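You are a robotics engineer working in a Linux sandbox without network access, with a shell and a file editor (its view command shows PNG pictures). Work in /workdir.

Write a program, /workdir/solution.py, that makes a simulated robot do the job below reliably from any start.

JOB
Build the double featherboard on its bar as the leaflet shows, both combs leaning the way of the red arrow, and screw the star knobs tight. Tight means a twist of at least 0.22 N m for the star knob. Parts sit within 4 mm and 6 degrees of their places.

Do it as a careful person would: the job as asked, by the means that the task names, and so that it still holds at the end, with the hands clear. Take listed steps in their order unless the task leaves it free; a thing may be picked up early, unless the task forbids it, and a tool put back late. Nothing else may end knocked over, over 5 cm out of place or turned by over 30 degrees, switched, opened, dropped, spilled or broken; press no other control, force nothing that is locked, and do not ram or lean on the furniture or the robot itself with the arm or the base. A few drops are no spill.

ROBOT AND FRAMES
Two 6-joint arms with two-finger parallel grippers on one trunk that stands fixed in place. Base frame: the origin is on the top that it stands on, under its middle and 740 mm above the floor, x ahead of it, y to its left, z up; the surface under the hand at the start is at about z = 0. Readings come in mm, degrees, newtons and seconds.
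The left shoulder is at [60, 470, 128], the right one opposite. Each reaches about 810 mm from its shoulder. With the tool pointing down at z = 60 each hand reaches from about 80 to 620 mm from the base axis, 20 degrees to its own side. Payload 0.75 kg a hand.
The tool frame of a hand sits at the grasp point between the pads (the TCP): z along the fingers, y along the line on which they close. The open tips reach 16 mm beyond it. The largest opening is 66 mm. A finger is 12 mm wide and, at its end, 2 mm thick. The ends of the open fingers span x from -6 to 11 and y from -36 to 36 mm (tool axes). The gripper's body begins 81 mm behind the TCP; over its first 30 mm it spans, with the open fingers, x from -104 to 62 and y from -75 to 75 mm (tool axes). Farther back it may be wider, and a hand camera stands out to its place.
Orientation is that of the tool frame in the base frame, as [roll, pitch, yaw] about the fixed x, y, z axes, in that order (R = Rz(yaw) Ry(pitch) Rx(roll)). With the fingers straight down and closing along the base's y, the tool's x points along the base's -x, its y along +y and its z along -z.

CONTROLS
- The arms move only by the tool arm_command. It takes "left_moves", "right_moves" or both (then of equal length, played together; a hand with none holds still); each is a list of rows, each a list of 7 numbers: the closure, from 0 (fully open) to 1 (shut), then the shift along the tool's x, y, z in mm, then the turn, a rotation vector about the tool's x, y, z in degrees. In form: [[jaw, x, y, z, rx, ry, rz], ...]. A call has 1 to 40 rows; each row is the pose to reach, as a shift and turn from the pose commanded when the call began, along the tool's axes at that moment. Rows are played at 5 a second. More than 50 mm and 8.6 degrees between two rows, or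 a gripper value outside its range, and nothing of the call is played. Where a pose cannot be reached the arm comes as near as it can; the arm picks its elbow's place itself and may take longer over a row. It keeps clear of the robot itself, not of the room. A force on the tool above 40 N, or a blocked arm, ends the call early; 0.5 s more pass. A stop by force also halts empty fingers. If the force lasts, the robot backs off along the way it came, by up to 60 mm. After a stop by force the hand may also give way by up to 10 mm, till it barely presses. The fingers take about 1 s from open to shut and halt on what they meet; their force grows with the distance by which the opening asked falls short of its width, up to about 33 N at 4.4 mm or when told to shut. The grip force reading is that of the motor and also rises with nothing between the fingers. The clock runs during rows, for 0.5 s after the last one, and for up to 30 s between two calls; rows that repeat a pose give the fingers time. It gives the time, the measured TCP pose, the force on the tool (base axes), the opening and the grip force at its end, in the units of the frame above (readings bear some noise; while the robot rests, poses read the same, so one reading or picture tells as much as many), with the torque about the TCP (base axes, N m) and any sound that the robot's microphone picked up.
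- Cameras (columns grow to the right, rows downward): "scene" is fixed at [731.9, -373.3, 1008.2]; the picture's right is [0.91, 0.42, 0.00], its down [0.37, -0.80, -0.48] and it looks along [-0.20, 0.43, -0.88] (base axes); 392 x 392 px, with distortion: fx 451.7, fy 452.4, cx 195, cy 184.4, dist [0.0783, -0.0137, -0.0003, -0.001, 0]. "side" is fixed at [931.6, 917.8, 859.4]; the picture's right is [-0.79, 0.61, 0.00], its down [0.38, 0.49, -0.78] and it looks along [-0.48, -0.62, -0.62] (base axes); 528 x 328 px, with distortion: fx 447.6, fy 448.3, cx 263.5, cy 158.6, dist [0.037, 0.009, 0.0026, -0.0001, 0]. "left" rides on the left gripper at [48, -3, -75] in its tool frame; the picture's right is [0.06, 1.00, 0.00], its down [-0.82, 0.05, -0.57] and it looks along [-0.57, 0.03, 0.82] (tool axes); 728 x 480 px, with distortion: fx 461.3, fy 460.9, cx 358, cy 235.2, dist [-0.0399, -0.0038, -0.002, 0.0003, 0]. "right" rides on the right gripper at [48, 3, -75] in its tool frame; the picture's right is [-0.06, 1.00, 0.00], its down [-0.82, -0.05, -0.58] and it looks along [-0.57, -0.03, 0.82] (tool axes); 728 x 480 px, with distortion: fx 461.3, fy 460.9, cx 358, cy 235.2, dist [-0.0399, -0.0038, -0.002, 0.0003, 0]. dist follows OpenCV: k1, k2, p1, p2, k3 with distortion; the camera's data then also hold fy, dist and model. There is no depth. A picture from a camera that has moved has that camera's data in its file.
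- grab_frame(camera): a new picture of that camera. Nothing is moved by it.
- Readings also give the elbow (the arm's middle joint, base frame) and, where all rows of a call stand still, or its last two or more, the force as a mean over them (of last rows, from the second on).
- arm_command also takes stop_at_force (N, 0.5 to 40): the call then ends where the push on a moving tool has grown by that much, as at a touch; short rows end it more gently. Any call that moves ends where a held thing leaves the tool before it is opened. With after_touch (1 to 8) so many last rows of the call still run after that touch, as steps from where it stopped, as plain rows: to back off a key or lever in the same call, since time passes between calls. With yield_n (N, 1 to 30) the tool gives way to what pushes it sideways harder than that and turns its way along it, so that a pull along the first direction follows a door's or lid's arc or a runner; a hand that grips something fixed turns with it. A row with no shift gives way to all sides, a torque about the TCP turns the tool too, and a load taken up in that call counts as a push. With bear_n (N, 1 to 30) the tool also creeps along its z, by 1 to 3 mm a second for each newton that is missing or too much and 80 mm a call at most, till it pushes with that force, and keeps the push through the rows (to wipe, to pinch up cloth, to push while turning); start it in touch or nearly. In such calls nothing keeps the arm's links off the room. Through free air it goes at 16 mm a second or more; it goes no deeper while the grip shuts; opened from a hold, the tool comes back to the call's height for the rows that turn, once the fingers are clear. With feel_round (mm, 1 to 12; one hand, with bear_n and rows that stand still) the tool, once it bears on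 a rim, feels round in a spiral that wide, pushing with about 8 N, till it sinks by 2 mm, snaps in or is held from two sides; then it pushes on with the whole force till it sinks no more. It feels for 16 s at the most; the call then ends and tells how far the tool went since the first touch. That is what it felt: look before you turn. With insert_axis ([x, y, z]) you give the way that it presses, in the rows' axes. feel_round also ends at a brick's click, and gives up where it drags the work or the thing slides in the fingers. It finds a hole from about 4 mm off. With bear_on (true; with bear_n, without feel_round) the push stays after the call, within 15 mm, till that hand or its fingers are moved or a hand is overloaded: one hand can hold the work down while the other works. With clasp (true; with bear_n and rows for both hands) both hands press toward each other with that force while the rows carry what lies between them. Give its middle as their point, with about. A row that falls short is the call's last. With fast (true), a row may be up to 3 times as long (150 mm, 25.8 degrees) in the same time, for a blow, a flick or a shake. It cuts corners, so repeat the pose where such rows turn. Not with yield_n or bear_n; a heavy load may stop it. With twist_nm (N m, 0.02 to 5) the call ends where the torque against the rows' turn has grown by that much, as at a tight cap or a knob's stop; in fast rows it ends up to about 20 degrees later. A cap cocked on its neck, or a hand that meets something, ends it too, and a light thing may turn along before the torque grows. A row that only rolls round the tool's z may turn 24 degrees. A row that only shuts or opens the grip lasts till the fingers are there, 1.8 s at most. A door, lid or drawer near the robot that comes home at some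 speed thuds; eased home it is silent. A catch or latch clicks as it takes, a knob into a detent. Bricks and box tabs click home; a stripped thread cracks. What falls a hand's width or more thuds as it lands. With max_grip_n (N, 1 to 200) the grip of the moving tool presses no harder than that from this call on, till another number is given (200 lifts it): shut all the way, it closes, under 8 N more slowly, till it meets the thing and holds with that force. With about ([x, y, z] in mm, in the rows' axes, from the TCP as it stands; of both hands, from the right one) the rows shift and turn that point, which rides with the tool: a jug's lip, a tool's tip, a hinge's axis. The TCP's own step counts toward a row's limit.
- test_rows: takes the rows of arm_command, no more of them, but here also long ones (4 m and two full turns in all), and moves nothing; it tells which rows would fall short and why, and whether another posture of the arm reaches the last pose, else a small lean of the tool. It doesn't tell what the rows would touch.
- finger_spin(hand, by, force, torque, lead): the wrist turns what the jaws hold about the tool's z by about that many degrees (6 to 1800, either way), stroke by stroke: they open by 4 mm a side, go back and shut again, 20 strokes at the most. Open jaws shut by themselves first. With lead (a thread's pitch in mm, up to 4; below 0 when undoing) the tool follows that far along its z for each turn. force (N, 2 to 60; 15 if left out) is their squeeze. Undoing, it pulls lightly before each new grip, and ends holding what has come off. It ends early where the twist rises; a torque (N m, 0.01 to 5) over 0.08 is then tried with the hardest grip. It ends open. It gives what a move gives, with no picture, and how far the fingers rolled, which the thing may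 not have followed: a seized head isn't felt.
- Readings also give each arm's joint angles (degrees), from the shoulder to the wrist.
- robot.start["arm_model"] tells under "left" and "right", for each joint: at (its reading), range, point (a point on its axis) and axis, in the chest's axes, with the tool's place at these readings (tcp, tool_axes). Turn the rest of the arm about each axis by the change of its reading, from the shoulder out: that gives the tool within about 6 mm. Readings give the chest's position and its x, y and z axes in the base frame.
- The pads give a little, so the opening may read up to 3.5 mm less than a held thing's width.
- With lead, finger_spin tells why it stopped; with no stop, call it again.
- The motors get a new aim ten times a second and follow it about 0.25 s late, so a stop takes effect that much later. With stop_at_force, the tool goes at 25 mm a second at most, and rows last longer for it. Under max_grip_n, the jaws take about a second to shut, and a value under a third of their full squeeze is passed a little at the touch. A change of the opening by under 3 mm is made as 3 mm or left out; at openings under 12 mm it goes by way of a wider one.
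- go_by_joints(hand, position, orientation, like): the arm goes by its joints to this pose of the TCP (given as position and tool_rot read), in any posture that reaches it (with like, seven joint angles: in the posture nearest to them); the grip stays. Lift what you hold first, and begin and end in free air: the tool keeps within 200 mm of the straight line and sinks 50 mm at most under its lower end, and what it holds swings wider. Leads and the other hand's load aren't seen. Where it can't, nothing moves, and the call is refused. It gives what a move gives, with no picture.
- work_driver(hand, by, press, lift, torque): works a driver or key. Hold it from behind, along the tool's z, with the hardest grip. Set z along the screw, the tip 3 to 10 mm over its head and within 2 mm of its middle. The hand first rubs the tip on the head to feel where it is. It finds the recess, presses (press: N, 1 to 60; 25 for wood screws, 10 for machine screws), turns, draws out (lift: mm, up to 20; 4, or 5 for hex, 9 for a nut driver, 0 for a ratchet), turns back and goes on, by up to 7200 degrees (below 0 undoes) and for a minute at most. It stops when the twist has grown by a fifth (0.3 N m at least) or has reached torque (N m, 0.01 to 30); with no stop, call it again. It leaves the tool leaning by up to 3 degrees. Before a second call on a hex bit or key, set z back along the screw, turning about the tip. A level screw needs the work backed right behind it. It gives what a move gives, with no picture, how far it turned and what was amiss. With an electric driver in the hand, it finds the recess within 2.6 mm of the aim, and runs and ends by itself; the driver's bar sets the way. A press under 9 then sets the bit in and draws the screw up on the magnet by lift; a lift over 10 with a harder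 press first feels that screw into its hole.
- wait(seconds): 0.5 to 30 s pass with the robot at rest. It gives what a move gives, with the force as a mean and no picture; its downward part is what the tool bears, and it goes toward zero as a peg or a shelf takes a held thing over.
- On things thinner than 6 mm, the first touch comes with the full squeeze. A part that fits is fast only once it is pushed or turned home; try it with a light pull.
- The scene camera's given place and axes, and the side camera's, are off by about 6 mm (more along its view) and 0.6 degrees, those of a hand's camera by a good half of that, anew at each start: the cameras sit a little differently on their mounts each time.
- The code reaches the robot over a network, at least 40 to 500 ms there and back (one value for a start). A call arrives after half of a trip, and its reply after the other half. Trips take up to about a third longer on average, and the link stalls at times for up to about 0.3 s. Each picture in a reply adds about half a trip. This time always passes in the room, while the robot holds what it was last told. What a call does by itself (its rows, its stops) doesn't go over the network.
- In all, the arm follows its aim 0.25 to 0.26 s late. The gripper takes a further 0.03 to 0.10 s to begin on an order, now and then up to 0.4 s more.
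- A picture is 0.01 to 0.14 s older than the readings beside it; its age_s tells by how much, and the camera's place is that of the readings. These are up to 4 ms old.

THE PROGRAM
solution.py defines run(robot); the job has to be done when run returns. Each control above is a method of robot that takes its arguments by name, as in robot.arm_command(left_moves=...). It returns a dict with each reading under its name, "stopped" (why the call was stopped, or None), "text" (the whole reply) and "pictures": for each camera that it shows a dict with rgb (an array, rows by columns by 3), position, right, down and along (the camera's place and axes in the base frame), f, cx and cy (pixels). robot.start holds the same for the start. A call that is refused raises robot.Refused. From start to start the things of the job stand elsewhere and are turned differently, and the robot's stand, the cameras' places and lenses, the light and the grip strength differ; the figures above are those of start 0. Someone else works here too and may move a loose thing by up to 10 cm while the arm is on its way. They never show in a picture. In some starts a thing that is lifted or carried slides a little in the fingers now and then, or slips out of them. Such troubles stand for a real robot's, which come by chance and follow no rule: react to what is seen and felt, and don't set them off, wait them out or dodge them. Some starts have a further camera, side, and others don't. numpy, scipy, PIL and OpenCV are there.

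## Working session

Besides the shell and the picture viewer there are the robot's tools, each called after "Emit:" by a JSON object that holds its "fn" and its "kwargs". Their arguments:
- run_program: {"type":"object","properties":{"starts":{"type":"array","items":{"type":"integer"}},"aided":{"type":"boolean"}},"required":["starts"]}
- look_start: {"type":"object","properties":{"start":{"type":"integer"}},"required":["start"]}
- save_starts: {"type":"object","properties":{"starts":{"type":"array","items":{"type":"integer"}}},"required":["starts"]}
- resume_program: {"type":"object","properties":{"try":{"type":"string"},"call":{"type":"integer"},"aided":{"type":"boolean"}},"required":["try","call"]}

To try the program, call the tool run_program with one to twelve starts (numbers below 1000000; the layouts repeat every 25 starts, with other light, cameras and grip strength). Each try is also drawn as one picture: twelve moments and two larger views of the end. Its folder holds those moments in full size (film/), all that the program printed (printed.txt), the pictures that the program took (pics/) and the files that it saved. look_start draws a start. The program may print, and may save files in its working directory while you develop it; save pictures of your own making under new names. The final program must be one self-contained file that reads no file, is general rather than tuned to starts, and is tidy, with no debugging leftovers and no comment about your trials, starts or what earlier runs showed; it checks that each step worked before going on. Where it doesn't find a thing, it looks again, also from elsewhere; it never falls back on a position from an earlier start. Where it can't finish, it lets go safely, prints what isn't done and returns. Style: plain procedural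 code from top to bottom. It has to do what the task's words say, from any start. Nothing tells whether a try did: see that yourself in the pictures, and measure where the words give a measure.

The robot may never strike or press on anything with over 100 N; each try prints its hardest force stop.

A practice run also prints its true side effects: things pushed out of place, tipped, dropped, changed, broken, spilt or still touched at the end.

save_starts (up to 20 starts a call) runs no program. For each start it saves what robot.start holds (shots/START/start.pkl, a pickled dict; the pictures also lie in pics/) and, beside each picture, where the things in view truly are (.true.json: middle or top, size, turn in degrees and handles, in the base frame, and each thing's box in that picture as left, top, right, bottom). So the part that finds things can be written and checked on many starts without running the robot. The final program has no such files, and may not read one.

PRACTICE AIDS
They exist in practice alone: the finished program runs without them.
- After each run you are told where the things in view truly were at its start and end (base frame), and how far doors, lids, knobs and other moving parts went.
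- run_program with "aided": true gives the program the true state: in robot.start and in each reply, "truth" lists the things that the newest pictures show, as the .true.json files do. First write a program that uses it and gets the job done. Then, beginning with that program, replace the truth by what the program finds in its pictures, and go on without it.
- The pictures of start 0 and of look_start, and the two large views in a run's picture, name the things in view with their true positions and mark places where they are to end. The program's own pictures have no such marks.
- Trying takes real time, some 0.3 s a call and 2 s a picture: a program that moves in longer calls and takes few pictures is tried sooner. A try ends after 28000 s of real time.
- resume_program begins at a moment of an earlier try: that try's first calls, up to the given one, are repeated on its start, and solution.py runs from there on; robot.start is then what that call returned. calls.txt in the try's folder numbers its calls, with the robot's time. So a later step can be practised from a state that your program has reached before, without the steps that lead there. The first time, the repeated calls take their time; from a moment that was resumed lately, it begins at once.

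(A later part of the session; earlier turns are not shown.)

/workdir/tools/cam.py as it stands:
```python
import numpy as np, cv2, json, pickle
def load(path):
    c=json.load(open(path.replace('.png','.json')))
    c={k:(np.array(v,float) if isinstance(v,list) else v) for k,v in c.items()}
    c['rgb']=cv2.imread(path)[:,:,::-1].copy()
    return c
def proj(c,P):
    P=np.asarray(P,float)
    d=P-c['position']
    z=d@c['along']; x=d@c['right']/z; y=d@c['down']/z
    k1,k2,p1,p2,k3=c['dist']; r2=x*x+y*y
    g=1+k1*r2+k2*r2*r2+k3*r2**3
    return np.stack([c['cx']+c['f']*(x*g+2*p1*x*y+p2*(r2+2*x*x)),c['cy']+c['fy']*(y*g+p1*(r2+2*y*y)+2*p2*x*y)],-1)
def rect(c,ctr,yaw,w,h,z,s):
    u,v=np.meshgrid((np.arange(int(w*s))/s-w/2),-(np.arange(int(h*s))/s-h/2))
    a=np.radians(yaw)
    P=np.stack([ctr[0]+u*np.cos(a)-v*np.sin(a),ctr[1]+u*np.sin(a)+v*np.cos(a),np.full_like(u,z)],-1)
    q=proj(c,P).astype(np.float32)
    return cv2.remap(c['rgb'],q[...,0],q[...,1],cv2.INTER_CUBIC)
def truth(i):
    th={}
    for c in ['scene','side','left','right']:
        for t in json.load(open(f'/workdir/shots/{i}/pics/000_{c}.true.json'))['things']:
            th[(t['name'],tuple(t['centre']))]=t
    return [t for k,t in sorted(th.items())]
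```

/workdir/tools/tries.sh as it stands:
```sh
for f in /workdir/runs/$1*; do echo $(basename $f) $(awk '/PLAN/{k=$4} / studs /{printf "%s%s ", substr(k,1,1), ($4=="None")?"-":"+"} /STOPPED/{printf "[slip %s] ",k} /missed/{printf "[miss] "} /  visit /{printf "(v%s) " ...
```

Emit:
{"fn": "run_program", "kwargs": {"starts": [112,113,114,115,116,117,118,119,120,121,122,123], "aided": true}}

```text
start 112: the program ran to its end; ended at 1975 s after 1039 calls; force stops 0; side effects: none; picture: runs/034_start112/film.png
truly, at the start (base frame, mm): ash featherboard middle [367.0, -188.0, 18.0], turned -94.0 degrees; ash featherboard middle [388.0, 363.0, 18.0], turned -57.0 degrees; walnut spacer middle [460.0, -134.0, 18.0], turned 63.0 degrees; thick brass washer middle [530.0, -165.0, 21.0], turned 90.0 degrees; walnut spacer middle [480.0, 341.0, 18.0], turned 10.0 degrees; thick brass washer middle [530.0, 355.0, 21.0], turned 90.0 degrees; star knob middle [666.0, 78.0, 20.0], turned -108.0 degrees; star knob middle [626.0, 384.0, 20.0], turned 24.0 degrees; featherboard leaflet middle [179.0, 77.0, 133.0], turned 96.0 degrees; mitre slot bar middle [455.0, 95.0, 49.0], turned 90.0 degrees; featherboard kit board middle [500.0, 95.0, 12.0], turned 90.0 degrees
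truly, at the end (base frame, mm): ash featherboard middle [450.0, 95.0, 63.0], turned 90.0 degrees; ash featherboard middle [450.0, 95.0, 27.0], turned 89.0 degrees; walnut spacer middle [455.0, 50.0, 45.0], turned 62.0 degrees; thick brass washer middle [455.0, 50.0, 74.0], turned 90.0 degrees; walnut spacer middle [456.0, 140.0, 45.0], turned -20.0 degrees; thick brass washer middle [455.0, 139.0, 74.0], turned 61.0 degrees; star knob middle [454.0, 49.0, 86.0], turned -158.0 degrees; star knob middle [456.0, 138.0, 86.0], turned -54.0 degrees
Trouble: the left arm was stopped: stopped in row 10 (left hand): the held thing left the tool; the commanded pose is now the measured one
Trouble: the left arm was stopped: stopped in row 12 (left hand): the held thing left the tool; the commanded pose is now the measured one
The featherboard is built and both knobs are tight.

start 113: the program ran to its end; ended at 1489 s after 921 calls; force stops 0; side effects: none; picture: runs/034_start113/film.png
truly, at the start (base frame, mm): ash featherboard middle [397.0, -167.0, 18.0], turned -168.0 degrees; ash featherboard middle [381.0, 371.0, 18.0], turned -169.0 degrees; walnut spacer middle [515.0, -90.0, 18.0], turned 90.0 degrees; thick brass washer middle [530.0, -165.0, 21.0], turned 90.0 degrees; walnut spacer middle [536.0, 314.0, 18.0], turned 173.0 degrees; thick brass washer middle [530.0, 355.0, 21.0], turned 90.0 degrees; star knob middle [581.0, -6.0, 20.0], turned -14.0 degrees; star knob middle [591.0, 57.0, 20.0], turned 21.0 degrees; featherboard leaflet middle [166.0, 111.0, 133.0], turned 91.0 degrees; mitre slot bar middle [455.0, 95.0, 49.0], turned 90.0 degrees; featherboard kit board middle [500.0, 95.0, 12.0], turned 90.0 degrees
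truly, at the end (base frame, mm): ash featherboard middle [450.0, 94.0, 63.0], turned 90.0 degrees; ash featherboard middle [448.0, 94.0, 27.0], turned 90.0 degrees; walnut spacer middle [455.0, 48.0, 45.0], turned 105.0 degrees; thick brass washer middle [455.0, 48.0, 74.0], turned 108.0 degrees; walnut spacer middle [456.0, 138.0, 45.0], turned 144.0 degrees; thick brass washer middle [456.0, 138.0, 74.0], turned 60.0 degrees; star knob middle [456.0, 48.0, 86.0], turned -21.0 degrees; star knob middle [457.0, 138.0, 86.0], turned -19.0 degrees
The featherboard is built and both knobs are tight.

start 114: the program ran to its end; ended at 1716 s after 1006 calls; force stops 0; side effects: none; picture: runs/034_start114/film.png
truly, at the start (base frame, mm): ash featherboard middle [436.0, -158.0, 18.0], turned 159.0 degrees; ash featherboard middle [471.0, 264.0, 18.0], turned -120.0 degrees; walnut spacer middle [542.0, -172.0, 18.0], turned 0.0 degrees; thick brass washer middle [580.0, -215.0, 21.0], turned 90.0 degrees; walnut spacer middle [575.0, 230.0, 18.0], turned 90.0 degrees; thick brass washer middle [580.0, 305.0, 21.0], turned 90.0 degrees; star knob middle [677.0, -204.0, 20.0], turned 7.0 degrees; star knob middle [677.0, -32.0, 20.0], turned 0.0 degrees; featherboard leaflet middle [239.0, 140.0, 133.0], turned 86.0 degrees; mitre slot bar middle [505.0, 45.0, 49.0], turned 90.0 degrees; featherboard kit board middle [550.0, 45.0, 12.0], turned 90.0 degrees
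truly, at the end (base frame, mm): ash featherboard middle [497.0, 44.0, 63.0], turned 89.0 degrees; ash featherboard middle [497.0, 45.0, 27.0], turned 90.0 degrees; walnut spacer middle [506.0, -1.0, 45.0], turned 15.0 degrees; thick brass washer middle [505.0, -1.0, 74.0], turned 95.0 degrees; walnut spacer middle [506.0, 90.0, 45.0], turned 75.0 degrees; thick brass washer middle [506.0, 89.0, 74.0], turned 57.0 degrees; star knob middle [507.0, -1.0, 86.0], turned -3.0 degrees; star knob middle [507.0, 89.0, 86.0], turned 0.0 degrees
Trouble: the left arm was stopped: stopped in row 6 (left hand): the held thing left the tool; the commanded pose is now the measured one
The featherboard is built and both knobs are tight.

start 115: the program ran to its end; ended at 5194 s after 1607 calls; force stops 0; side effects: none; picture: runs/034_start115/film.png
truly, at the start (base frame, mm): ash featherboard middle [470.0, -344.0, 18.0], turned -46.0 degrees; ash featherboard middle [408.0, 156.0, 18.0], turned 67.0 degrees; walnut spacer middle [429.0, -243.0, 18.0], turned 2.0 degrees; thick brass washer middle [580.0, -315.0, 21.0], turned 90.0 degrees; walnut spacer middle [536.0, 183.0, 18.0], turned 7.0 degrees; thick brass washer middle [580.0, 205.0, 21.0], turned 90.0 degrees; star knob middle [705.0, -132.0, 20.0], turned 39.0 degrees; star knob middle [551.0, 281.0, 20.0], turned -107.0 degrees; featherboard leaflet middle [206.0, -86.0, 133.0], turned 79.0 degrees; mitre slot bar middle [505.0, -55.0, 49.0], turned 90.0 degrees; featherboard kit board middle [550.0, -55.0, 12.0], turned 90.0 degrees
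truly, at the end (base frame, mm): ash featherboard middle [500.0, -54.0, 27.0], turned 90.0 degrees; ash featherboard middle [499.0, -54.0, 63.0], turned 90.0 degrees; walnut spacer middle [505.0, -10.0, 45.0], turned -7.0 degrees; thick brass washer middle [506.0, -10.0, 74.0], turned 76.0 degrees; star knob middle [506.0, -99.0, 86.0], turned 33.0 degrees; star knob middle [566.0, -29.0, 20.0], turned -109.0 degrees
Trouble: a knob has left the fingers
Trouble: a knob is not to be found
Trouble: a knob does not sit in its place
Trouble: a knob is not to be found
Trouble: no grip brings a knob to its place
Trouble: no grip brings a knob to its place
Trouble: no grip brings a knob to its place
Trouble: no grip brings a knob to its place
Trouble: no grip brings a knob to its place
Trouble: a knob is not to be found
Trouble: no grip brings a knob to its place
Not done: a knob could not be fitted

start 116: the program ran to its end; ended at 1425 s after 900 calls; force stops 0; side effects: none; picture: runs/034_start116/film.png
truly, at the start (base frame, mm): ash featherboard middle [422.0, -209.0, 18.0], turned 12.0 degrees; ash featherboard middle [449.0, 330.0, 18.0], turned 77.0 degrees; walnut spacer middle [545.0, -98.0, 18.0], turned 68.0 degrees; thick brass washer middle [530.0, -165.0, 21.0], turned 90.0 degrees; walnut spacer middle [549.0, 287.0, 18.0], turned -40.0 degrees; thick brass washer middle [530.0, 355.0, 21.0], turned 90.0 degrees; star knob middle [510.0, 214.0, 20.0], turned -121.0 degrees; star knob middle [652.0, 225.0, 20.0], turned -90.0 degrees; mitre slot bar middle [455.0, 95.0, 49.0], turned 90.0 degrees; featherboard leaflet middle [192.0, 73.0, 133.0], turned 85.0 degrees; featherboard kit board middle [500.0, 95.0, 12.0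], turned 90.0 degrees
truly, at the end (base frame, mm): ash featherboard middle [449.0, 96.0, 63.0], turned 90.0 degrees; ash featherboard middle [449.0, 96.0, 27.0], turned 89.0 degrees; walnut spacer middle [455.0, 51.0, 45.0], turned 98.0 degrees; thick brass washer middle [455.0, 51.0, 74.0], turned 135.0 degrees; walnut spacer middle [455.0, 141.0, 45.0], turned -70.0 degrees; thick brass washer middle [456.0, 141.0, 74.0], turned 60.0 degrees; star knob middle [454.0, 140.0, 86.0], turned 177.0 degrees; star knob middle [454.0, 49.0, 86.0], turned -127.0 degrees
The featherboard is built and both knobs are tight.

start 117: the program ran to its end; ended at 1713 s after 942 calls; force stops 0; side effects: none; picture: runs/034_start117/film.png
truly, at the start (base frame, mm): ash featherboard middle [458.0, -205.0, 18.0], turned 94.0 degrees; ash featherboard middle [462.0, 299.0, 18.0], turned -93.0 degrees; walnut spacer middle [527.0, -203.0, 18.0], turned 76.0 degrees; thick brass washer middle [580.0, -215.0, 21.0], turned 90.0 degrees; walnut spacer middle [530.0, 269.0, 18.0], turned 166.0 degrees; thick brass washer middle [580.0, 305.0, 21.0], turned 90.0 degrees; star knob middle [565.0, -130.0, 20.0], turned 13.0 degrees; star knob middle [669.0, 67.0, 20.0], turned 97.0 degrees; featherboard leaflet middle [225.0, 4.0, 133.0], turned 82.0 degrees; mitre slot bar middle [505.0, 45.0, 49.0], turned 90.0 degrees; featherboard kit board middle [550.0, 45.0, 12.0], turned 90.0 degrees
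truly, at the end (base frame, mm): ash featherboard middle [500.0, 45.0, 27.0], turned 90.0 degrees; ash featherboard middle [499.0, 45.0, 63.0], turned 88.0 degrees; walnut spacer middle [505.0, 0.0, 45.0], turned 90.0 degrees; thick brass washer middle [505.0, 0.0, 74.0], turned 102.0 degrees; walnut spacer middle [505.0, 89.0, 45.0], turned 120.0 degrees; thick brass washer middle [505.0, 89.0, 74.0], turned 76.0 degrees; star knob middle [506.0, 0.0, 86.0], turned -4.0 degrees; star knob middle [507.0, 89.0, 86.0], turned -9.0 degrees
The featherboard is built and both knobs are tight.

start 118: the program ran to its end; ended at 484 s after 233 calls; force stops 0; side effects: none; picture: runs/034_start118/film.png
truly, at the start (base frame, mm): ash featherboard middle [362.0, -163.0, 18.0], turned 81.0 degrees; ash featherboard middle [365.0, 281.0, 18.0], turned -100.0 degrees; walnut spacer middle [518.0, -118.0, 18.0], turned 4.0 degrees; thick brass washer middle [530.0, -165.0, 21.0], turned 90.0 degrees; walnut spacer middle [525.0, 280.0, 18.0], turned 90.0 degrees; thick brass washer middle [530.0, 355.0, 21.0], turned 90.0 degrees; star knob middle [607.0, 213.0, 20.0], turned -36.0 degrees; star knob middle [650.0, 136.0, 20.0], turned -87.0 degrees; featherboard leaflet middle [175.0, 95.0, 133.0], turned 85.0 degrees; mitre slot bar middle [455.0, 95.0, 49.0], turned 90.0 degrees; featherboard kit board middle [500.0, 95.0, 12.0], turned 90.0 degrees
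truly, at the end (base frame, mm): ash featherboard middle [450.0, 96.0, 28.0], turned 90.0 degrees; ash featherboard middle [365.0, 281.0, 18.0], turned -100.0 degrees; walnut spacer middle [456.0, 50.0, 46.0], turned 18.0 degrees; thick brass washer middle [530.0, -165.0, 21.0], turned 90.0 degrees; walnut spacer middle [455.0, 140.0, 46.0], turned 60.0 degrees; thick brass washer middle [530.0, 355.0, 21.0], turned 90.0 degrees; star knob middle [607.0, 213.0, 20.0], turned -36.0 degrees; star knob middle [650.0, 136.0, 20.0], turned -87.0 degrees
Trouble: no grip brings a comb to its place
Trouble: no grip brings a comb to its place
Trouble: no grip brings a comb to its place
Trouble: no grip brings a comb to its place
Trouble: no grip brings a comb to its place
Trouble: no grip brings a comb to its place
Not done: a comb could not be fitted

start 119: the program ran to its end; ended at 1672 s after 880 calls; force stops 0; side effects: none; picture: runs/034_start119/film.png
truly, at the start (base frame, mm): ash featherboard middle [466.0, -274.0, 18.0], turned 1.0 degrees; ash featherboard middle [431.0, 252.0, 18.0], turned 59.0 degrees; walnut spacer middle [451.0, -214.0, 18.0], turned -162.0 degrees; thick brass washer middle [580.0, -215.0, 21.0], turned 90.0 degrees; walnut spacer middle [533.0, 255.0, 18.0], turned -123.0 degrees; thick brass washer middle [580.0, 305.0, 21.0], turned 90.0 degrees; star knob middle [642.0, -11.0, 20.0], turned 133.0 degrees; star knob middle [635.0, 72.0, 20.0], turned -159.0 degrees; featherboard leaflet middle [206.0, 37.0, 133.0], turned 83.0 degrees; mitre slot bar middle [505.0, 45.0, 49.0], turned 90.0 degrees; featherboard kit board middle [550.0, 45.0, 12.0], turned 90.0 degrees
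truly, at the end (base frame, mm): ash featherboard middle [500.0, 45.0, 63.0], turned 90.0 degrees; ash featherboard middle [500.0, 45.0, 27.0], turned 90.0 degrees; walnut spacer middle [506.0, 0.0, 45.0], turned -42.0 degrees; thick brass washer middle [506.0, 0.0, 74.0], turned 109.0 degrees; walnut spacer middle [506.0, 90.0, 45.0], turned -144.0 degrees; thick brass washer middle [506.0, 90.0, 74.0], turned 78.0 degrees; star knob middle [505.0, 1.0, 86.0], turned 99.0 degrees; star knob middle [504.0, 91.0, 86.0], turned 159.0 degrees
The featherboard is built and both knobs are tight.

start 120: the program ran to its end; ended at 1701 s after 943 calls; force stops 0; side effects: none; picture: runs/034_start120/film.png
truly, at the start (base frame, mm): ash featherboard middle [359.0, -223.0, 18.0], turned 33.0 degrees; ash featherboard middle [387.0, 306.0, 18.0], turned 148.0 degrees; walnut spacer middle [482.0, -172.0, 18.0], turned -137.0 degrees; thick brass washer middle [530.0, -165.0, 21.0], turned 90.0 degrees; walnut spacer middle [536.0, 405.0, 18.0], turned -171.0 degrees; thick brass washer middle [530.0, 355.0, 21.0], turned 90.0 degrees; star knob middle [656.0, -6.0, 20.0], turned 168.0 degrees; star knob middle [660.0, 269.0, 20.0], turned -154.0 degrees; featherboard leaflet middle [164.0, 15.0, 133.0], turned 90.0 degrees; mitre slot bar middle [455.0, 95.0, 49.0], turned 90.0 degrees; featherboard kit board middle [500.0, 95.0, 12.0], turned 90.0 degrees
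truly, at the end (base frame, mm): ash featherboard middle [449.0, 94.0, 63.0], turned 88.0 degrees; ash featherboard middle [449.0, 93.0, 27.0], turned 90.0 degrees; walnut spacer middle [455.0, 48.0, 45.0], turned -120.0 degrees; thick brass washer middle [455.0, 48.0, 74.0], turned 25.0 degrees; walnut spacer middle [456.0, 138.0, 45.0], turned 158.0 degrees; thick brass washer middle [455.0, 139.0, 74.0], turned 31.0 degrees; star knob middle [454.0, 139.0, 86.0], turned 169.0 degrees; star knob middle [454.0, 49.0, 86.0], turned 161.0 degrees
The featherboard is built and both knobs are tight.

start 121: the program ran to its end; ended at 1533 s after 909 calls; force stops 0; side effects: none; picture: runs/034_start121/film.png
truly, at the start (base frame, mm): ash featherboard middle [444.0, -150.0, 18.0], turned 90.0 degrees; ash featherboard middle [468.0, 330.0, 18.0], turned 99.0 degrees; walnut spacer middle [541.0, -165.0, 18.0], turned 25.0 degrees; thick brass washer middle [580.0, -215.0, 21.0], turned 90.0 degrees; walnut spacer middle [538.0, 303.0, 18.0], turned 178.0 degrees; thick brass washer middle [580.0, 305.0, 21.0], turned 90.0 degrees; star knob middle [650.0, 51.0, 20.0], turned -30.0 degrees; star knob middle [656.0, 151.0, 20.0], turned -62.0 degrees; featherboard leaflet middle [212.0, 14.0, 133.0], turned 99.0 degrees; mitre slot bar middle [505.0, 45.0, 49.0], turned 90.0 degrees; featherboard kit board middle [550.0, 45.0, 12.0], turned 90.0 degrees
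truly, at the end (base frame, mm): ash featherboard middle [499.0, 44.0, 63.0], turned 92.0 degrees; ash featherboard middle [501.0, 44.0, 27.0], turned 90.0 degrees; walnut spacer middle [506.0, -2.0, 45.0], turned 40.0 degrees; thick brass washer middle [506.0, -1.0, 74.0], turned 108.0 degrees; walnut spacer middle [506.0, 88.0, 45.0], turned 149.0 degrees; thick brass washer middle [506.0, 88.0, 74.0], turned 62.0 degrees; star knob middle [506.0, -2.0, 86.0], turned -52.0 degrees; star knob middle [506.0, 88.0, 86.0], turned -92.0 degrees
The featherboard is built and both knobs are tight.

start 122: the program ran to its end; ended at 1735 s after 969 calls; force stops 0; side effects: none; picture: runs/034_start122/film.png
truly, at the start (base frame, mm): ash featherboard middle [412.0, -268.0, 18.0], turned 173.0 degrees; ash featherboard middle [444.0, 367.0, 18.0], turned -8.0 degrees; walnut spacer middle [535.0, -215.0, 18.0], turned -30.0 degrees; thick brass washer middle [580.0, -215.0, 21.0], turned 90.0 degrees; walnut spacer middle [526.0, 246.0, 18.0], turned 155.0 degrees; thick brass washer middle [580.0, 305.0, 21.0], turned 90.0 degrees; star knob middle [549.0, -308.0, 20.0], turned -101.0 degrees; star knob middle [677.0, 64.0, 20.0], turned 163.0 degrees; featherboard leaflet middle [232.0, 28.0, 133.0], turned 82.0 degrees; mitre slot bar middle [505.0, 45.0, 49.0], turned 90.0 degrees; featherboard kit board middle [550.0, 45.0, 12.0], turned 90.0 degrees
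truly, at the end (base frame, mm): ash featherboard middle [499.0, 47.0, 27.0], turned 89.0 degrees; ash featherboard middle [498.0, 47.0, 63.0], turned 90.0 degrees; walnut spacer middle [505.0, 1.0, 45.0], turned -16.0 degrees; thick brass washer middle [505.0, 1.0, 74.0], turned 104.0 degrees; walnut spacer middle [505.0, 91.0, 45.0], turned 141.0 degrees; thick brass washer middle [506.0, 91.0, 74.0], turned 60.0 degrees; star knob middle [505.0, -1.0, 86.0], turned -112.0 degrees; star knob middle [504.0, 92.0, 86.0], turned 128.0 degrees
The featherboard is built and both knobs are tight.

start 123: the program ran to its end; ended at 1668 s after 941 calls; force stops 0; side effects: none; picture: runs/034_start123/film.png
truly, at the start (base frame, mm): ash featherboard middle [437.0, -178.0, 18.0], turned -121.0 degrees; ash featherboard middle [434.0, 245.0, 18.0], turned 81.0 degrees; walnut spacer middle [537.0, -214.0, 18.0], turned -23.0 degrees; thick brass washer middle [580.0, -215.0, 21.0], turned 90.0 degrees; walnut spacer middle [528.0, 235.0, 18.0], turned -145.0 degrees; thick brass washer middle [580.0, 305.0, 21.0], turned 90.0 degrees; star knob middle [658.0, -230.0, 20.0], turned -13.0 degrees; star knob middle [716.0, 221.0, 20.0], turned 46.0 degrees; featherboard leaflet middle [202.0, 3.0, 133.0], turned 95.0 degrees; mitre slot bar middle [505.0, 45.0, 49.0], turned 90.0 degrees; featherboard kit board middle [550.0, 45.0, 12.0], turned 90.0 degrees
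truly, at the end (base frame, mm): ash featherboard middle [499.0, 45.0, 63.0], turned 90.0 degrees; ash featherboard middle [499.0, 45.0, 27.0], turned 91.0 degrees; walnut spacer middle [504.0, 0.0, 45.0], turned -7.0 degrees; thick brass washer middle [504.0, 0.0, 74.0], turned 105.0 degrees; walnut spacer middle [504.0, 90.0, 45.0], turned -145.0 degrees; thick brass washer middle [505.0, 89.0, 74.0], turned 75.0 degrees; star knob middle [506.0, -1.0, 86.0], turned -13.0 degrees; star knob middle [506.0, 89.0, 86.0], turned -19.0 degrees
The featherboard is built and both knobs are tight.
```

```bash
cd /workdir; bash tools/tries.sh 034; echo; grep -v "look [lr]" runs/034_start118/log.txt | cut -c1-220 | tail -60
```

```text
034_start112 [slip comb] (vco) (vco) (vco) [slip comb] (vco) (vco) (vco) (vco) c+ s+ s+ c+ w+ (vwa) w+ k+ k+
034_start113 c+ s+ s+ c+ w+ (vwa) w+ k+ k+
034_start114 [slip comb] (vco) (vco) c+ s+ s+ c+ w+ (vwa) w+ k- k+ k+
034_start115 c- c- c- c+ s+ s+ c+ w+ w+ k+ (vkn) (vkn) (vkn) (vkn) [sweep] [sweep] (vkn) (vkn) (vkn) (vkn) (vkn) (vkn) (vkn) k+ (vkn) (vkn) (vkn) (vkn) [sweep] (vkn) (vkn) (vkn) [sweep] (vkn) (vkn) (vkn) (vkn) (vkn) (vkn) (vkn) (vkn) (vkn) (vkn) (vkn) (vkn) (vkn) (vkn) [sweep] (vkn) (vkn) (vkn) [sweep] (vkn) (vkn)
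034_start116 c+ s+ s- s+ c+ w+ (vwa) w+ k+ k+
034_start117 (vco) c- c+ s+ s+ c+ w+ (vwa) w+ k+ k+
034_start118 c+ s+ s+ (vco) (vco) (vco) (vco) (vco)
034_start119 c+ (vsp) s+ s+ c+ w+ w+ k+ k+
034_start120 c+ s+ s+ c+ w+ (vwa) w+ k- k+ k+
034_start121 c- c- c+ s+ s+ c- c+ w+ (vwa) w+ k+ k+
034_start122 c- c+ s+ s+ c+ w+ (vwa) w+ k+ k+
034_start123 c- c+ (vco) s+ s+ c+ w+ w+ k+ k+

 201.5 #76   map bar [461.78  96.43   9.05] 89.79 truth [455.0, 95.0, 49.0] yaw 90.0 tilt 0 z [9.0, 89.0]
 201.5 #76   map comb [ 367.87 -162.74    9.1 ] 80.25 truth [362.0, -163.0, 18.0] yaw 81.0 tilt 0 z [9.0, 27.0]
 201.5 #76   map comb [371.84 284.13   8.96] -100.13 truth [365.0, 281.0, 18.0] yaw -100.0 tilt 0 z [9.0, 27.0]
 201.5 #76   map spacer [ 524.38 -117.33    8.93] 0.0 truth [518.0, -118.0, 18.0] yaw 4.0 tilt 0 z [9.0, 27.0]
 201.5 #76   map spacer [532.63 281.73   9.11] 0.0 truth [525.0, 280.0, 18.0] yaw 90.0 tilt 0 z [9.0, 27.0]
 201.5 #76   map washer [537.85 356.83  19.08] -0.0 truth [530.0, 355.0, 21.0] yaw 90.0 tilt 0 z [19.0, 22.0]
 201.5 #76   map washer [ 535.94 -164.67   19.12] -0.0 truth [530.0, -165.0, 21.0] yaw 90.0 tilt 0 z [19.0, 22.0]
 201.5 #76   map knob [613.95 215.2    8.86] 18.43 truth [607.0, 213.0, 20.0] yaw -36.0 tilt 0 z [9.0, 31.0]
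 201.5 #76   map knob [658.07 137.73   8.77] 38.53 truth [650.0, 136.0, 20.0] yaw -87.0 tilt 0 z [9.0, 31.0]
 201.5 #76 PLAN comb right lean 40 cost 8.24 at [ 367.87 -162.74    9.1 ] to [-0.   6.8  9.6] 
 231.3 #92   close_in miss [-0.05 -0.39 -0.6 ] offset [-1.77  0.39 -0.99] [-1.3 -1.3  1.3]
 233.2 #93   shut 57.3 32.9 [-4.  -3.8  3.4]
 236.2 #96   load [ 0.34  1.15  0.63  0.28 -0.   -0.28] ['f0.90'] 1 f0.90 w 57.3 in bar [-259.65   99.43   26.25] tilt [0.16 0.16] truth [359.0, -162.0, 44.0] yaw 81.0 tilt 0 z [35.0, 53.0]
 253.2 #101   load [-0.06 -0.02  0.02  0.    0.02  0.03] ['f0.92'] 1 f0.92 w 57.3 in bar [ -0.05   6.2  111.5 ] tilt [-0.34 -0.24] truth [452.0, 98.0, 129.0] yaw 90.0 tilt 0 z [119.0, 138.0]
 257.8 #106   load [ 0.02  0.01 -0.01  0.03 -0.    0.01] ['f0.89'] 1 f0.89 w 57.3 in bar [-1.1   7.81 93.08] tilt [-0.62 -0.02] truth [450.0, 97.0, 110.0] yaw 90.0 tilt 1 z [101.0, 120.0]
 257.8 #106   tip None 50 f-1.00
 273.6 #117   load [-0.03 -0.01  0.02 -0.07  0.02  0.02] ['f0.92'] 1 f0.92 w 57.0 in bar [-2.46  6.54 69.59] tilt [-0.27 -0.37] truth [451.0, 95.0, 87.0] yaw 90.0 tilt 1 z [77.0, 96.0]
 273.6 #117   studs [-0.4  -1.31  1.22] [-0.3  0.3  9.2] [ 1.2 -1.5  8.6] [0.8 0.2 0.5] [1.2 0.2 0.7] [1.4 0.1 0.9] [ 0.1 -0.9  0.8] [-2.5 -1.  -9.6] [ 3.3  4.6 -2.1]
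 282.3 #119   down [-1.16  0.94  1.24] [ 1.7  2.3 -1.5]
 287.8 #124 FITTED comb [-0.22  5.61  9.7 ] 0.16 truth [450.0, 96.0, 28.0] yaw 90.0 tilt 0 z [19.0, 37.0]
 287.8 #124 PLAN spacer left lean 25 cost 2.08 at [530.91 282.04   9.11] to [45.  -0.  27.6] 
 327.3 #140   close_in miss [ 0.18 -0.24  1.04] offset [-1.   -0.5  -2.28] [-2.   0.9  1.4]
 329.2 #141   shut 26.1 32.9 [-2.   0.8 -0.1]
 332.0 #144   load [ 0.67  1.2   0.16  0.07  0.36 -0.  ] ['f0.84'] 1 f0.84 w 26.1 in bar [186.64 -69.8   23.89] tilt [0.16 0.61] truth [525.0, 282.0, 42.0] yaw 91.0 tilt 0 z [33.0, 51.0]
 338.6 #148   load [-0.02  0.05  0.01  0.1   0.   -0.  ] ['f0.84'] 1 f0.84 w 26.1 in bar [ 44.23  -0.35 111.87] tilt [-0.14 -0.27] truth [455.0, 140.0, 130.0] yaw 60.0 tilt 1 z [120.0, 139.0]
 343.5 #153   load [-0.02  0.03  0.05  0.1  -0.04 -0.  ] ['f0.82'] 1 f0.82 w 26.1 in bar [46.02 -1.53 96.33] tilt [-0.05 -0.37] truth [456.0, 142.0, 114.0] yaw 60.0 tilt 1 z [105.0, 123.0]
 343.5 #153   tip None 2 f0.82
 352.6 #162   load [-0.07  0.07  0.2  -0.13 -0.1  -0.  ] ['f0.82'] 1 f0.82 w 26.1 in bar [44.32  1.12 73.45] tilt [-0.4  -0.13] truth [453.0, 140.0, 91.0] yaw 60.0 tilt 1 z [82.0, 100.0]
 352.6 #162   studs [-1.05  0.82 -2.27] [ 0.7 -0.8  5.7] [-0.6  0.3  3.3] [-0.6  0.3 -0.3] [-0.4  0.7 -3.4] [-0.7  1.1 -6. ] [-0.5 -0.5  1. ]
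 356.9 #163   down [-0.28  0.29  0.43] [1.2 0.4 2.1]
 362.3 #168 FITTED spacer [44.61  0.63 27.31] -135.09 truth [454.0, 141.0, 46.0] yaw 60.0 tilt 0 z [37.0, 55.0]
 362.3 #168 PLAN spacer right lean 35 cost 3.46 at [ 523.21 -116.71    8.87] to [-45.    0.   27.6] 
 399.3 #188   close_in miss [1.07 1.07 0.36] offset [-1.34 -0.57 -2.28] [-2.3 -1.7  1.1]
 401.4 #189   shut 26.4 32.4 [-1.9 -1.1  0.3]
 404.2 #192   load [ 0.07  1.41  0.91  0.19 -0.32 -0.  ] ['f0.91'] 1 f0.91 w 26.4 in bar [-214.84  -58.07   20.45] tilt [-0.21  0.24] truth [515.0, -119.0, 38.0] yaw 4.0 tilt 0 z [29.0, 48.0]
 413.0 #196   load [ 0.15 -0.06 -0.15 -0.17 -0.05 -0.  ] ['f0.90'] 1 f0.90 w 26.4 in bar [-45.13  -3.13 114.59] tilt [ 0.2  -0.46] truth [460.0, 51.0, 132.0] yaw 18.0 tilt 1 z [123.0, 141.0]
 418.0 #201   load [ 0.01  0.04 -0.01  0.13  0.04 -0.  ] ['f0.91'] 1 f0.91 w 26.4 in bar [-45.12   0.09  93.97] tilt [ 0.18 -0.02] truth [457.0, 51.0, 112.0] yaw 19.0 tilt 0 z [103.0, 121.0]
 418.0 #201   tip [-1.78  0.92 -0.  ] 3 f0.91
 433.3 #212   load [ 0.11  0.01 -0.05  0.11  0.   -0.  ] ['f0.89'] 1 f0.89 w 26.4 in bar [-44.55   1.35  74.6 ] tilt [0.33 0.09] truth [455.0, 50.0, 92.0] yaw 18.0 tilt 0 z [83.0, 101.0]
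 433.3 #212   studs [-0.64 -0.47  3.95] [-0.8 -0.1  2.4] [-1.2  0.   2. ] [1.2 2.6 2.4] [2.8 1.5 2.5] [-0.5 -1.6 -0. ] [-0.9 -0.8 -0.1] [ 0.4  1.  -3.9] [ 2.8  4.  -0.1]
 440.7 #214   down [1.01 0.48 1.43] [2.  2.8 0.4]
 446.3 #219 FITTED spacer [-44.18  -0.89  27.42] -29.94 truth [456.0, 50.0, 46.0] yaw 18.0 tilt 0 z [37.0, 55.0]
 446.3 #219 PRINT Trouble: no grip brings a comb to its place
 446.3 #219   visit comb [370.8  284.04   9.08]
 469.9 #224   visited True [370.91 284.32   9.06] truth [365.0, 281.0, 18.0] yaw -100.0 tilt 0 z [9.0, 27.0] [['load']]
 469.9 #224 PRINT Trouble: no grip brings a comb to its place
 469.9 #224   visit comb [370.91 284.32   9.06]
 471.4 #226   visited True [370.89 284.43   9.06] truth [365.0, 281.0, 18.0] yaw -100.0 tilt 0 z [9.0, 27.0] [['load']]
 471.4 #226 PRINT Trouble: no grip brings a comb to its place
 471.4 #226   visit comb [370.89 284.43   9.06]
 473.0 #228   visited True [370.86 284.5    9.07] truth [365.0, 281.0, 18.0] yaw -100.0 tilt 0 z [9.0, 27.0] [['load']]
 473.0 #228 PRINT Trouble: no grip brings a comb to its place
 473.0 #228   visit comb [370.86 284.5    9.07]
 474.6 #230   visited True [370.82 284.53   9.09] truth [365.0, 281.0, 18.0] yaw -100.0 tilt 0 z [9.0, 27.0] [['load']]
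 474.6 #230 PRINT Trouble: no grip brings a comb to its place
 474.6 #230   visit comb [370.82 284.53   9.09]
 476.2 #232   visited True [370.77 284.57   9.1 ] truth [365.0, 281.0, 18.0] yaw -100.0 tilt 0 z [9.0, 27.0] [['load']]
 476.2 #232 PRINT Trouble: no grip brings a comb to its place
 476.2 #232 PRINT Not done: a comb could not be fitted
 483.7 #233 END cpu 10.72
```

View /workdir/runs/034_start118/film.png

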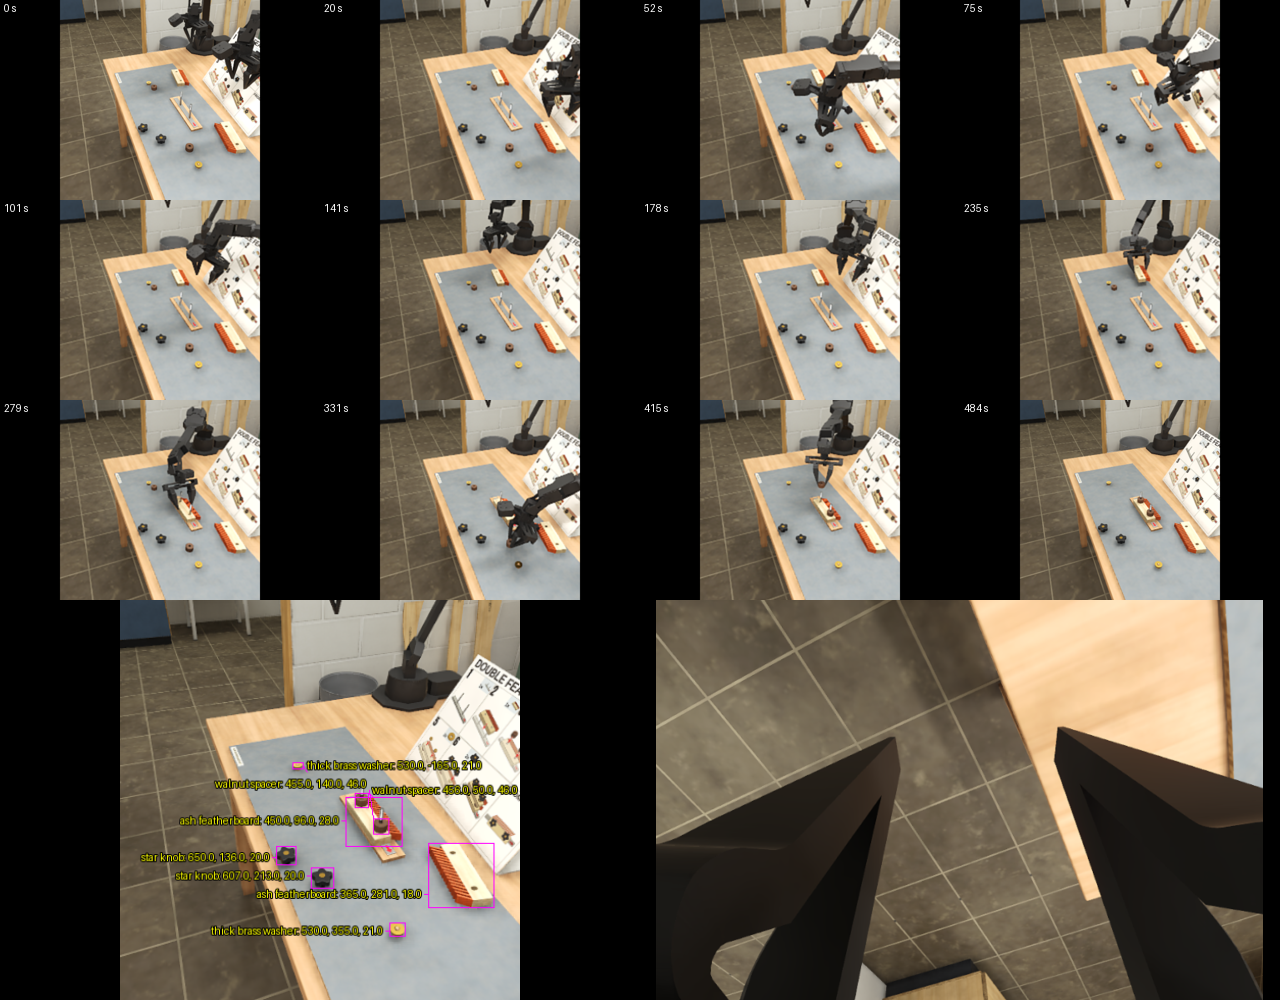

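```bash
cd /workdir; cat tools/replay.py; echo ------; cat tools/old.py; echo -----; cat tools/state.py; echo ----; cat tools/d1.py; grep -h "map \|add_from" runs/034_start118/log.txt | head -16; grep -h "map comb\|map leaf" runs/032_start18/log.txt; grep PLAN runs/032_start18/log.txt
```

```text
# replay a taped run through the present code; stops at call N (argv[2]) or where the calls differ
import sys,glob,pickle,os
REPLAY=True
for _f in sorted(glob.glob('/workdir/src/[a-w]_*.py'))+['/workdir/src/z_dev.py']: exec(compile(open(_f).read(),_f,'exec'))
sys.path.insert(0,'/workdir/tools')
from mont import mont
class End(BaseException): pass
class Fake:
    class Refused(Exception): pass
    def __init__(s,run,stop):
        s.start,s.T=pickle.load(open(glob.glob(f'/workdir/runs/{run}*/tape.pkl')[0],'rb')); s.k=0; s.stop=stop
    def __getattr__(s,name):
        def call(**k):
            if s.k>=min(s.stop,len(s.T)): raise End()
            n,a,o=s.T[s.k]
            if n!=name or sorted(a)!=sorted(k): _print('diverged at',s.k+1,n,name); raise End()
            s.k+=1
            return dict(o,pictures={c:dict(p,rgb=cv2.imdecode(p['rgb'],1)) for c,p in o['pictures'].items()})
        return call
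PICS={}
hook('hand_picture',after=lambda r,*a:PICS.__setitem__(len(TAPE),r))
def replay(run,stop=10**9):
    try: _run(Tap(Fake(run,stop)))
    except End: pass
def draw(pic,things,s=1,col=(0,255,0),im=None):
    if im is None: im=cv2.resize(pic['rgb'][:,:,::-1],None,fx=s,fy=s,interpolation=cv2.INTER_CUBIC)
    for t in things:
        for x,y in clear_edges(pic,t['kind'],t['pose'],cover(pic,others(t)))[1]: cv2.circle(im,(int((x+.5)*s),int((y+.5)*s)),1,col,-1)
    return im
if 'replay.py' in sys.argv[0]:
    replay(sys.argv[1],int(sys.argv[2]) if len(sys.argv)>2 else 10**9)
    _print('\n'.join(l[:220] for l in LOG[-int(sys.argv[3]) if len(sys.argv)>3 else -12:]))
------
# exec after setting RUN: loads the run's own program with the replay helpers; keeps only the pictures in KEEP (and the last)
import sys,glob,pickle,os
REPLAY=True
exec(compile(open(glob.glob(f'/workdir/runs/{RUN}*')[0]+'/solution.py').read(),'solution.py','exec'))
_src=open('/workdir/tools/replay.py').read()
KEEP=globals().get('KEEP',())
exec(_src[_src.index('sys.path.insert'):_src.index("if 'replay.py'")].replace('PICS.__setitem__(len(TAPE),r)','([PICS.pop(k) for k in list(PICS) if k not in KEEP],PICS.__setitem__(len(TAPE),r))'))
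_p=_print; _print=lambda *a,**k:0
-----
# state.py RUN N [python expression to run instead of the remaining steps]: dev build that goes on from call N of a run
import sys,glob,pickle,base64,zlib,os
RUN,N=sys.argv[1],int(sys.argv[2]); BODY=open(sys.argv[3]).read() if len(sys.argv)>3 else ''
d=glob.glob(f'/workdir/runs/{RUN}*')[0]; cache=f'/tmp/state_{RUN}_{N}.pkl'
if not os.path.exists(cache):
    REPLAY=True
    exec(open(d+'/solution.py').read())
    src=open('/workdir/tools/replay.py').read(); exec(src[src.index('class End'):src.index('PICS={}')])
    STEP=[0]
    hook('do_step',lambda robot,*s: STEP.__setitem__(0,STEPS.index(tuple(s))))
    f=Fake(RUN,N)
    try: _run(Tap(f))
    except End: pass
    assert f.k==N,f.k
    for h in HANDS: ARM[h]['reply']={k:v for k,v in ARM[h]['reply'].items() if k not in('pictures','truth')}; ARM[h].setdefault('engaged',False)
    pickle.dump((ARM,THINGS,MARKS,VIEWS,DOUBT,STEP[0],list(f.start['pictures'])),open(cache,'wb'))
blob=base64.b85encode(zlib.compress(open(cache,'rb').read()))
os.system('/workdir/tools/mk.sh')
open('/workdir/solution.py','a').write(f'''
import base64, zlib
def _resumed(robot):
    a, t, m, v, d, step, cams = pickle.loads(zlib.decompress(base64.b85decode({blob!r})))
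    ARM.update(a); THINGS[:] = t; MARKS[:] = m; VIEWS[:] = v; DOUBT.update(d); robot.start = dict(robot.start, pictures=dict.fromkeys(cams))
    try: go_on(robot, step)
    except (RuntimeError, robot.Refused) as e: print("Not done:", e)
def go_on(robot, step):
    for s in STEPS[step:]: do_step(robot, *s)
_run = _resumed
'''+BODY)
----
exec(open('/workdir/tools/pre.py').read())
from cam import truth
LV=[("comb", 9.6,9.6), ("spacer", 27.6,27.6), ("comb", 45.6,45.6), ("washer", 63.6,74.5), ("knob", 66.3,74)]
def job(i):
    st=pickle.load(open(f'shots/{i}/start.pkl','rb')); reset(st); t0=time.time()
    for t in truths(truth(i)): THINGS.append(t)
    bar=of_kind('bar')[0]['pose']; out=[]
    lean=lambda G:round(np.degrees(np.arccos(-G[2,2])))
    for kind,z,zr in LV:
        places=[frame((x,-SLOT_Y*(kind=='comb'),zr)) for x in ((0,) if kind=='comb' else (STUD,-STUD))]; s=kind[0]+':'
        for k in range(6):
            if not places: break
            try: p=plan_move(kind,[t for t in of_kind(kind) if 'built' not in t],places)
            except RuntimeError: s+='FAIL'; break
            s+='%s%d/%.0f%s'%(p['hand'][0],lean(p['grip']),p['cost'],' ' if p['place'] is not None else '>'); p['thing']['pose']=bar@p['to']
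            if p['place'] is not None:
                p['thing']['built']=1; places=[S for S in places if S is not p['place']]
                if kind=='knob':
                    try: h,l,e,w=plan_strokes(p['thing']); s+='[%s%d %d %d]'%(h[0],l,e+w/2-bearing(p['thing']['pose'][:3,3]-ARM[h]['shoulder']),w)
                    except RuntimeError: s+='[FAIL]'
                p['thing']['pose']=raised(p['thing']['pose'],z-zr)
        out.append(s)
    return '%2d %.0fs '%(i,time.time()-t0)+' '.join(out)
from multiprocessing import Pool
for r in Pool(2).imap(job,[int(a) for a in sys.argv[1:]] or range(25)): print(r)
   4.5 #3   add_from mat (array([511.,  96.,   9.]), 90)
   4.5 #3   add_from leaflet (array([249., 146.,   0.]), 82)
   4.5 #3   add_from bar (array([465.,  96.,   9.]), 91)
   4.5 #3   add_from comb (array([ 372., -159.,    9.]), 80)
   4.5 #3   add_from comb (array([375., 284.,   9.]), -99)
   4.5 #3   add_from spacer (array([ 529., -116.,    9.]), 0)
   4.5 #3   add_from spacer (array([534., 282.,   9.]), 0)
   4.5 #3   add_from washer (array([539., 357.,  19.]), 0)
   4.5 #3   add_from washer (array([ 541., -162.,   19.]), 0)
   4.5 #3   add_from knob (array([616., 219.,   9.]), 16)
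   4.5 #3   add_from knob (array([660., 141.,   9.]), 36)
 201.5 #76   map mat [508.02  94.47   9.  ] 90.0 
 201.5 #76   map leaflet [246.22 144.87   0.  ] 82.0 truth [175.0, 95.0, 133.0] yaw 85.0 tilt 0 z [0.0, 265.0]
 201.5 #76   map bar [461.78  96.43   9.05] 89.79 truth [455.0, 95.0, 49.0] yaw 90.0 tilt 0 z [9.0, 89.0]
 201.5 #76   map comb [ 367.87 -162.74    9.1 ] 80.25 truth [362.0, -163.0, 18.0] yaw 81.0 tilt 0 z [9.0, 27.0]
 201.5 #76   map comb [371.84 284.13   8.96] -100.13 truth [365.0, 281.0, 18.0] yaw -100.0 tilt 0 z [9.0, 27.0]
 210.5 #73   map leaflet [203.19  99.08   0.  ] 86.0 truth [175.0, 95.0, 133.0] yaw 85.0 tilt 0 z [0.0, 265.0]
 210.5 #73   map comb [371.92 282.05   9.03] -100.08 truth [365.0, 281.0, 18.0] yaw -100.0 tilt 0 z [9.0, 27.0]
 210.5 #73   map comb [ 368.4  -164.29    9.21] 80.33 truth [362.0, -163.0, 18.0] yaw 81.0 tilt 0 z [9.0, 27.0]
 210.5 #73 PLAN comb left lean 10 cost 4.66 at [371.92 282.05   9.03] to [0.  6.8 9.6] 
 304.1 #119 PLAN spacer left lean 25 cost 2.05 at [530.72 280.54   9.06] to [45.   0.  27.6] 
 370.7 #161 PLAN spacer right lean 35 cost 3.26 at [ 522.32 -117.5     9.04] to [-45.    0.   27.6] 
 452.9 #207 PLAN comb right lean 40 cost 6.52 at [ 365.93 -163.57    9.1 ] to [ 0.   6.8 45.6] 
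 499.3 #230 PLAN comb right lean 40 cost 6.35 at [ 438.62 -232.33    9.09] to [ 0.   6.8 45.6] 
 577.6 #275 PLAN washer left lean 25 cost 1.94 at [534.48 356.19  19.15] to [45.   0.  74.5] 
 671.2 #324 PLAN washer right lean 35 cost 3.19 at [ 533.99 -165.12   19.  ] to [-45.    0.   74.5] 
 750.7 #368 PLAN knob left lean 35 cost 2.93 at [655.08 137.34   8.8 ] to [-45.  -0.  74.] 
1270.6 #642 PLAN knob left lean 25 cost 1.13 at [610.82 214.66   8.95] to [45.  0. 74.] 
```

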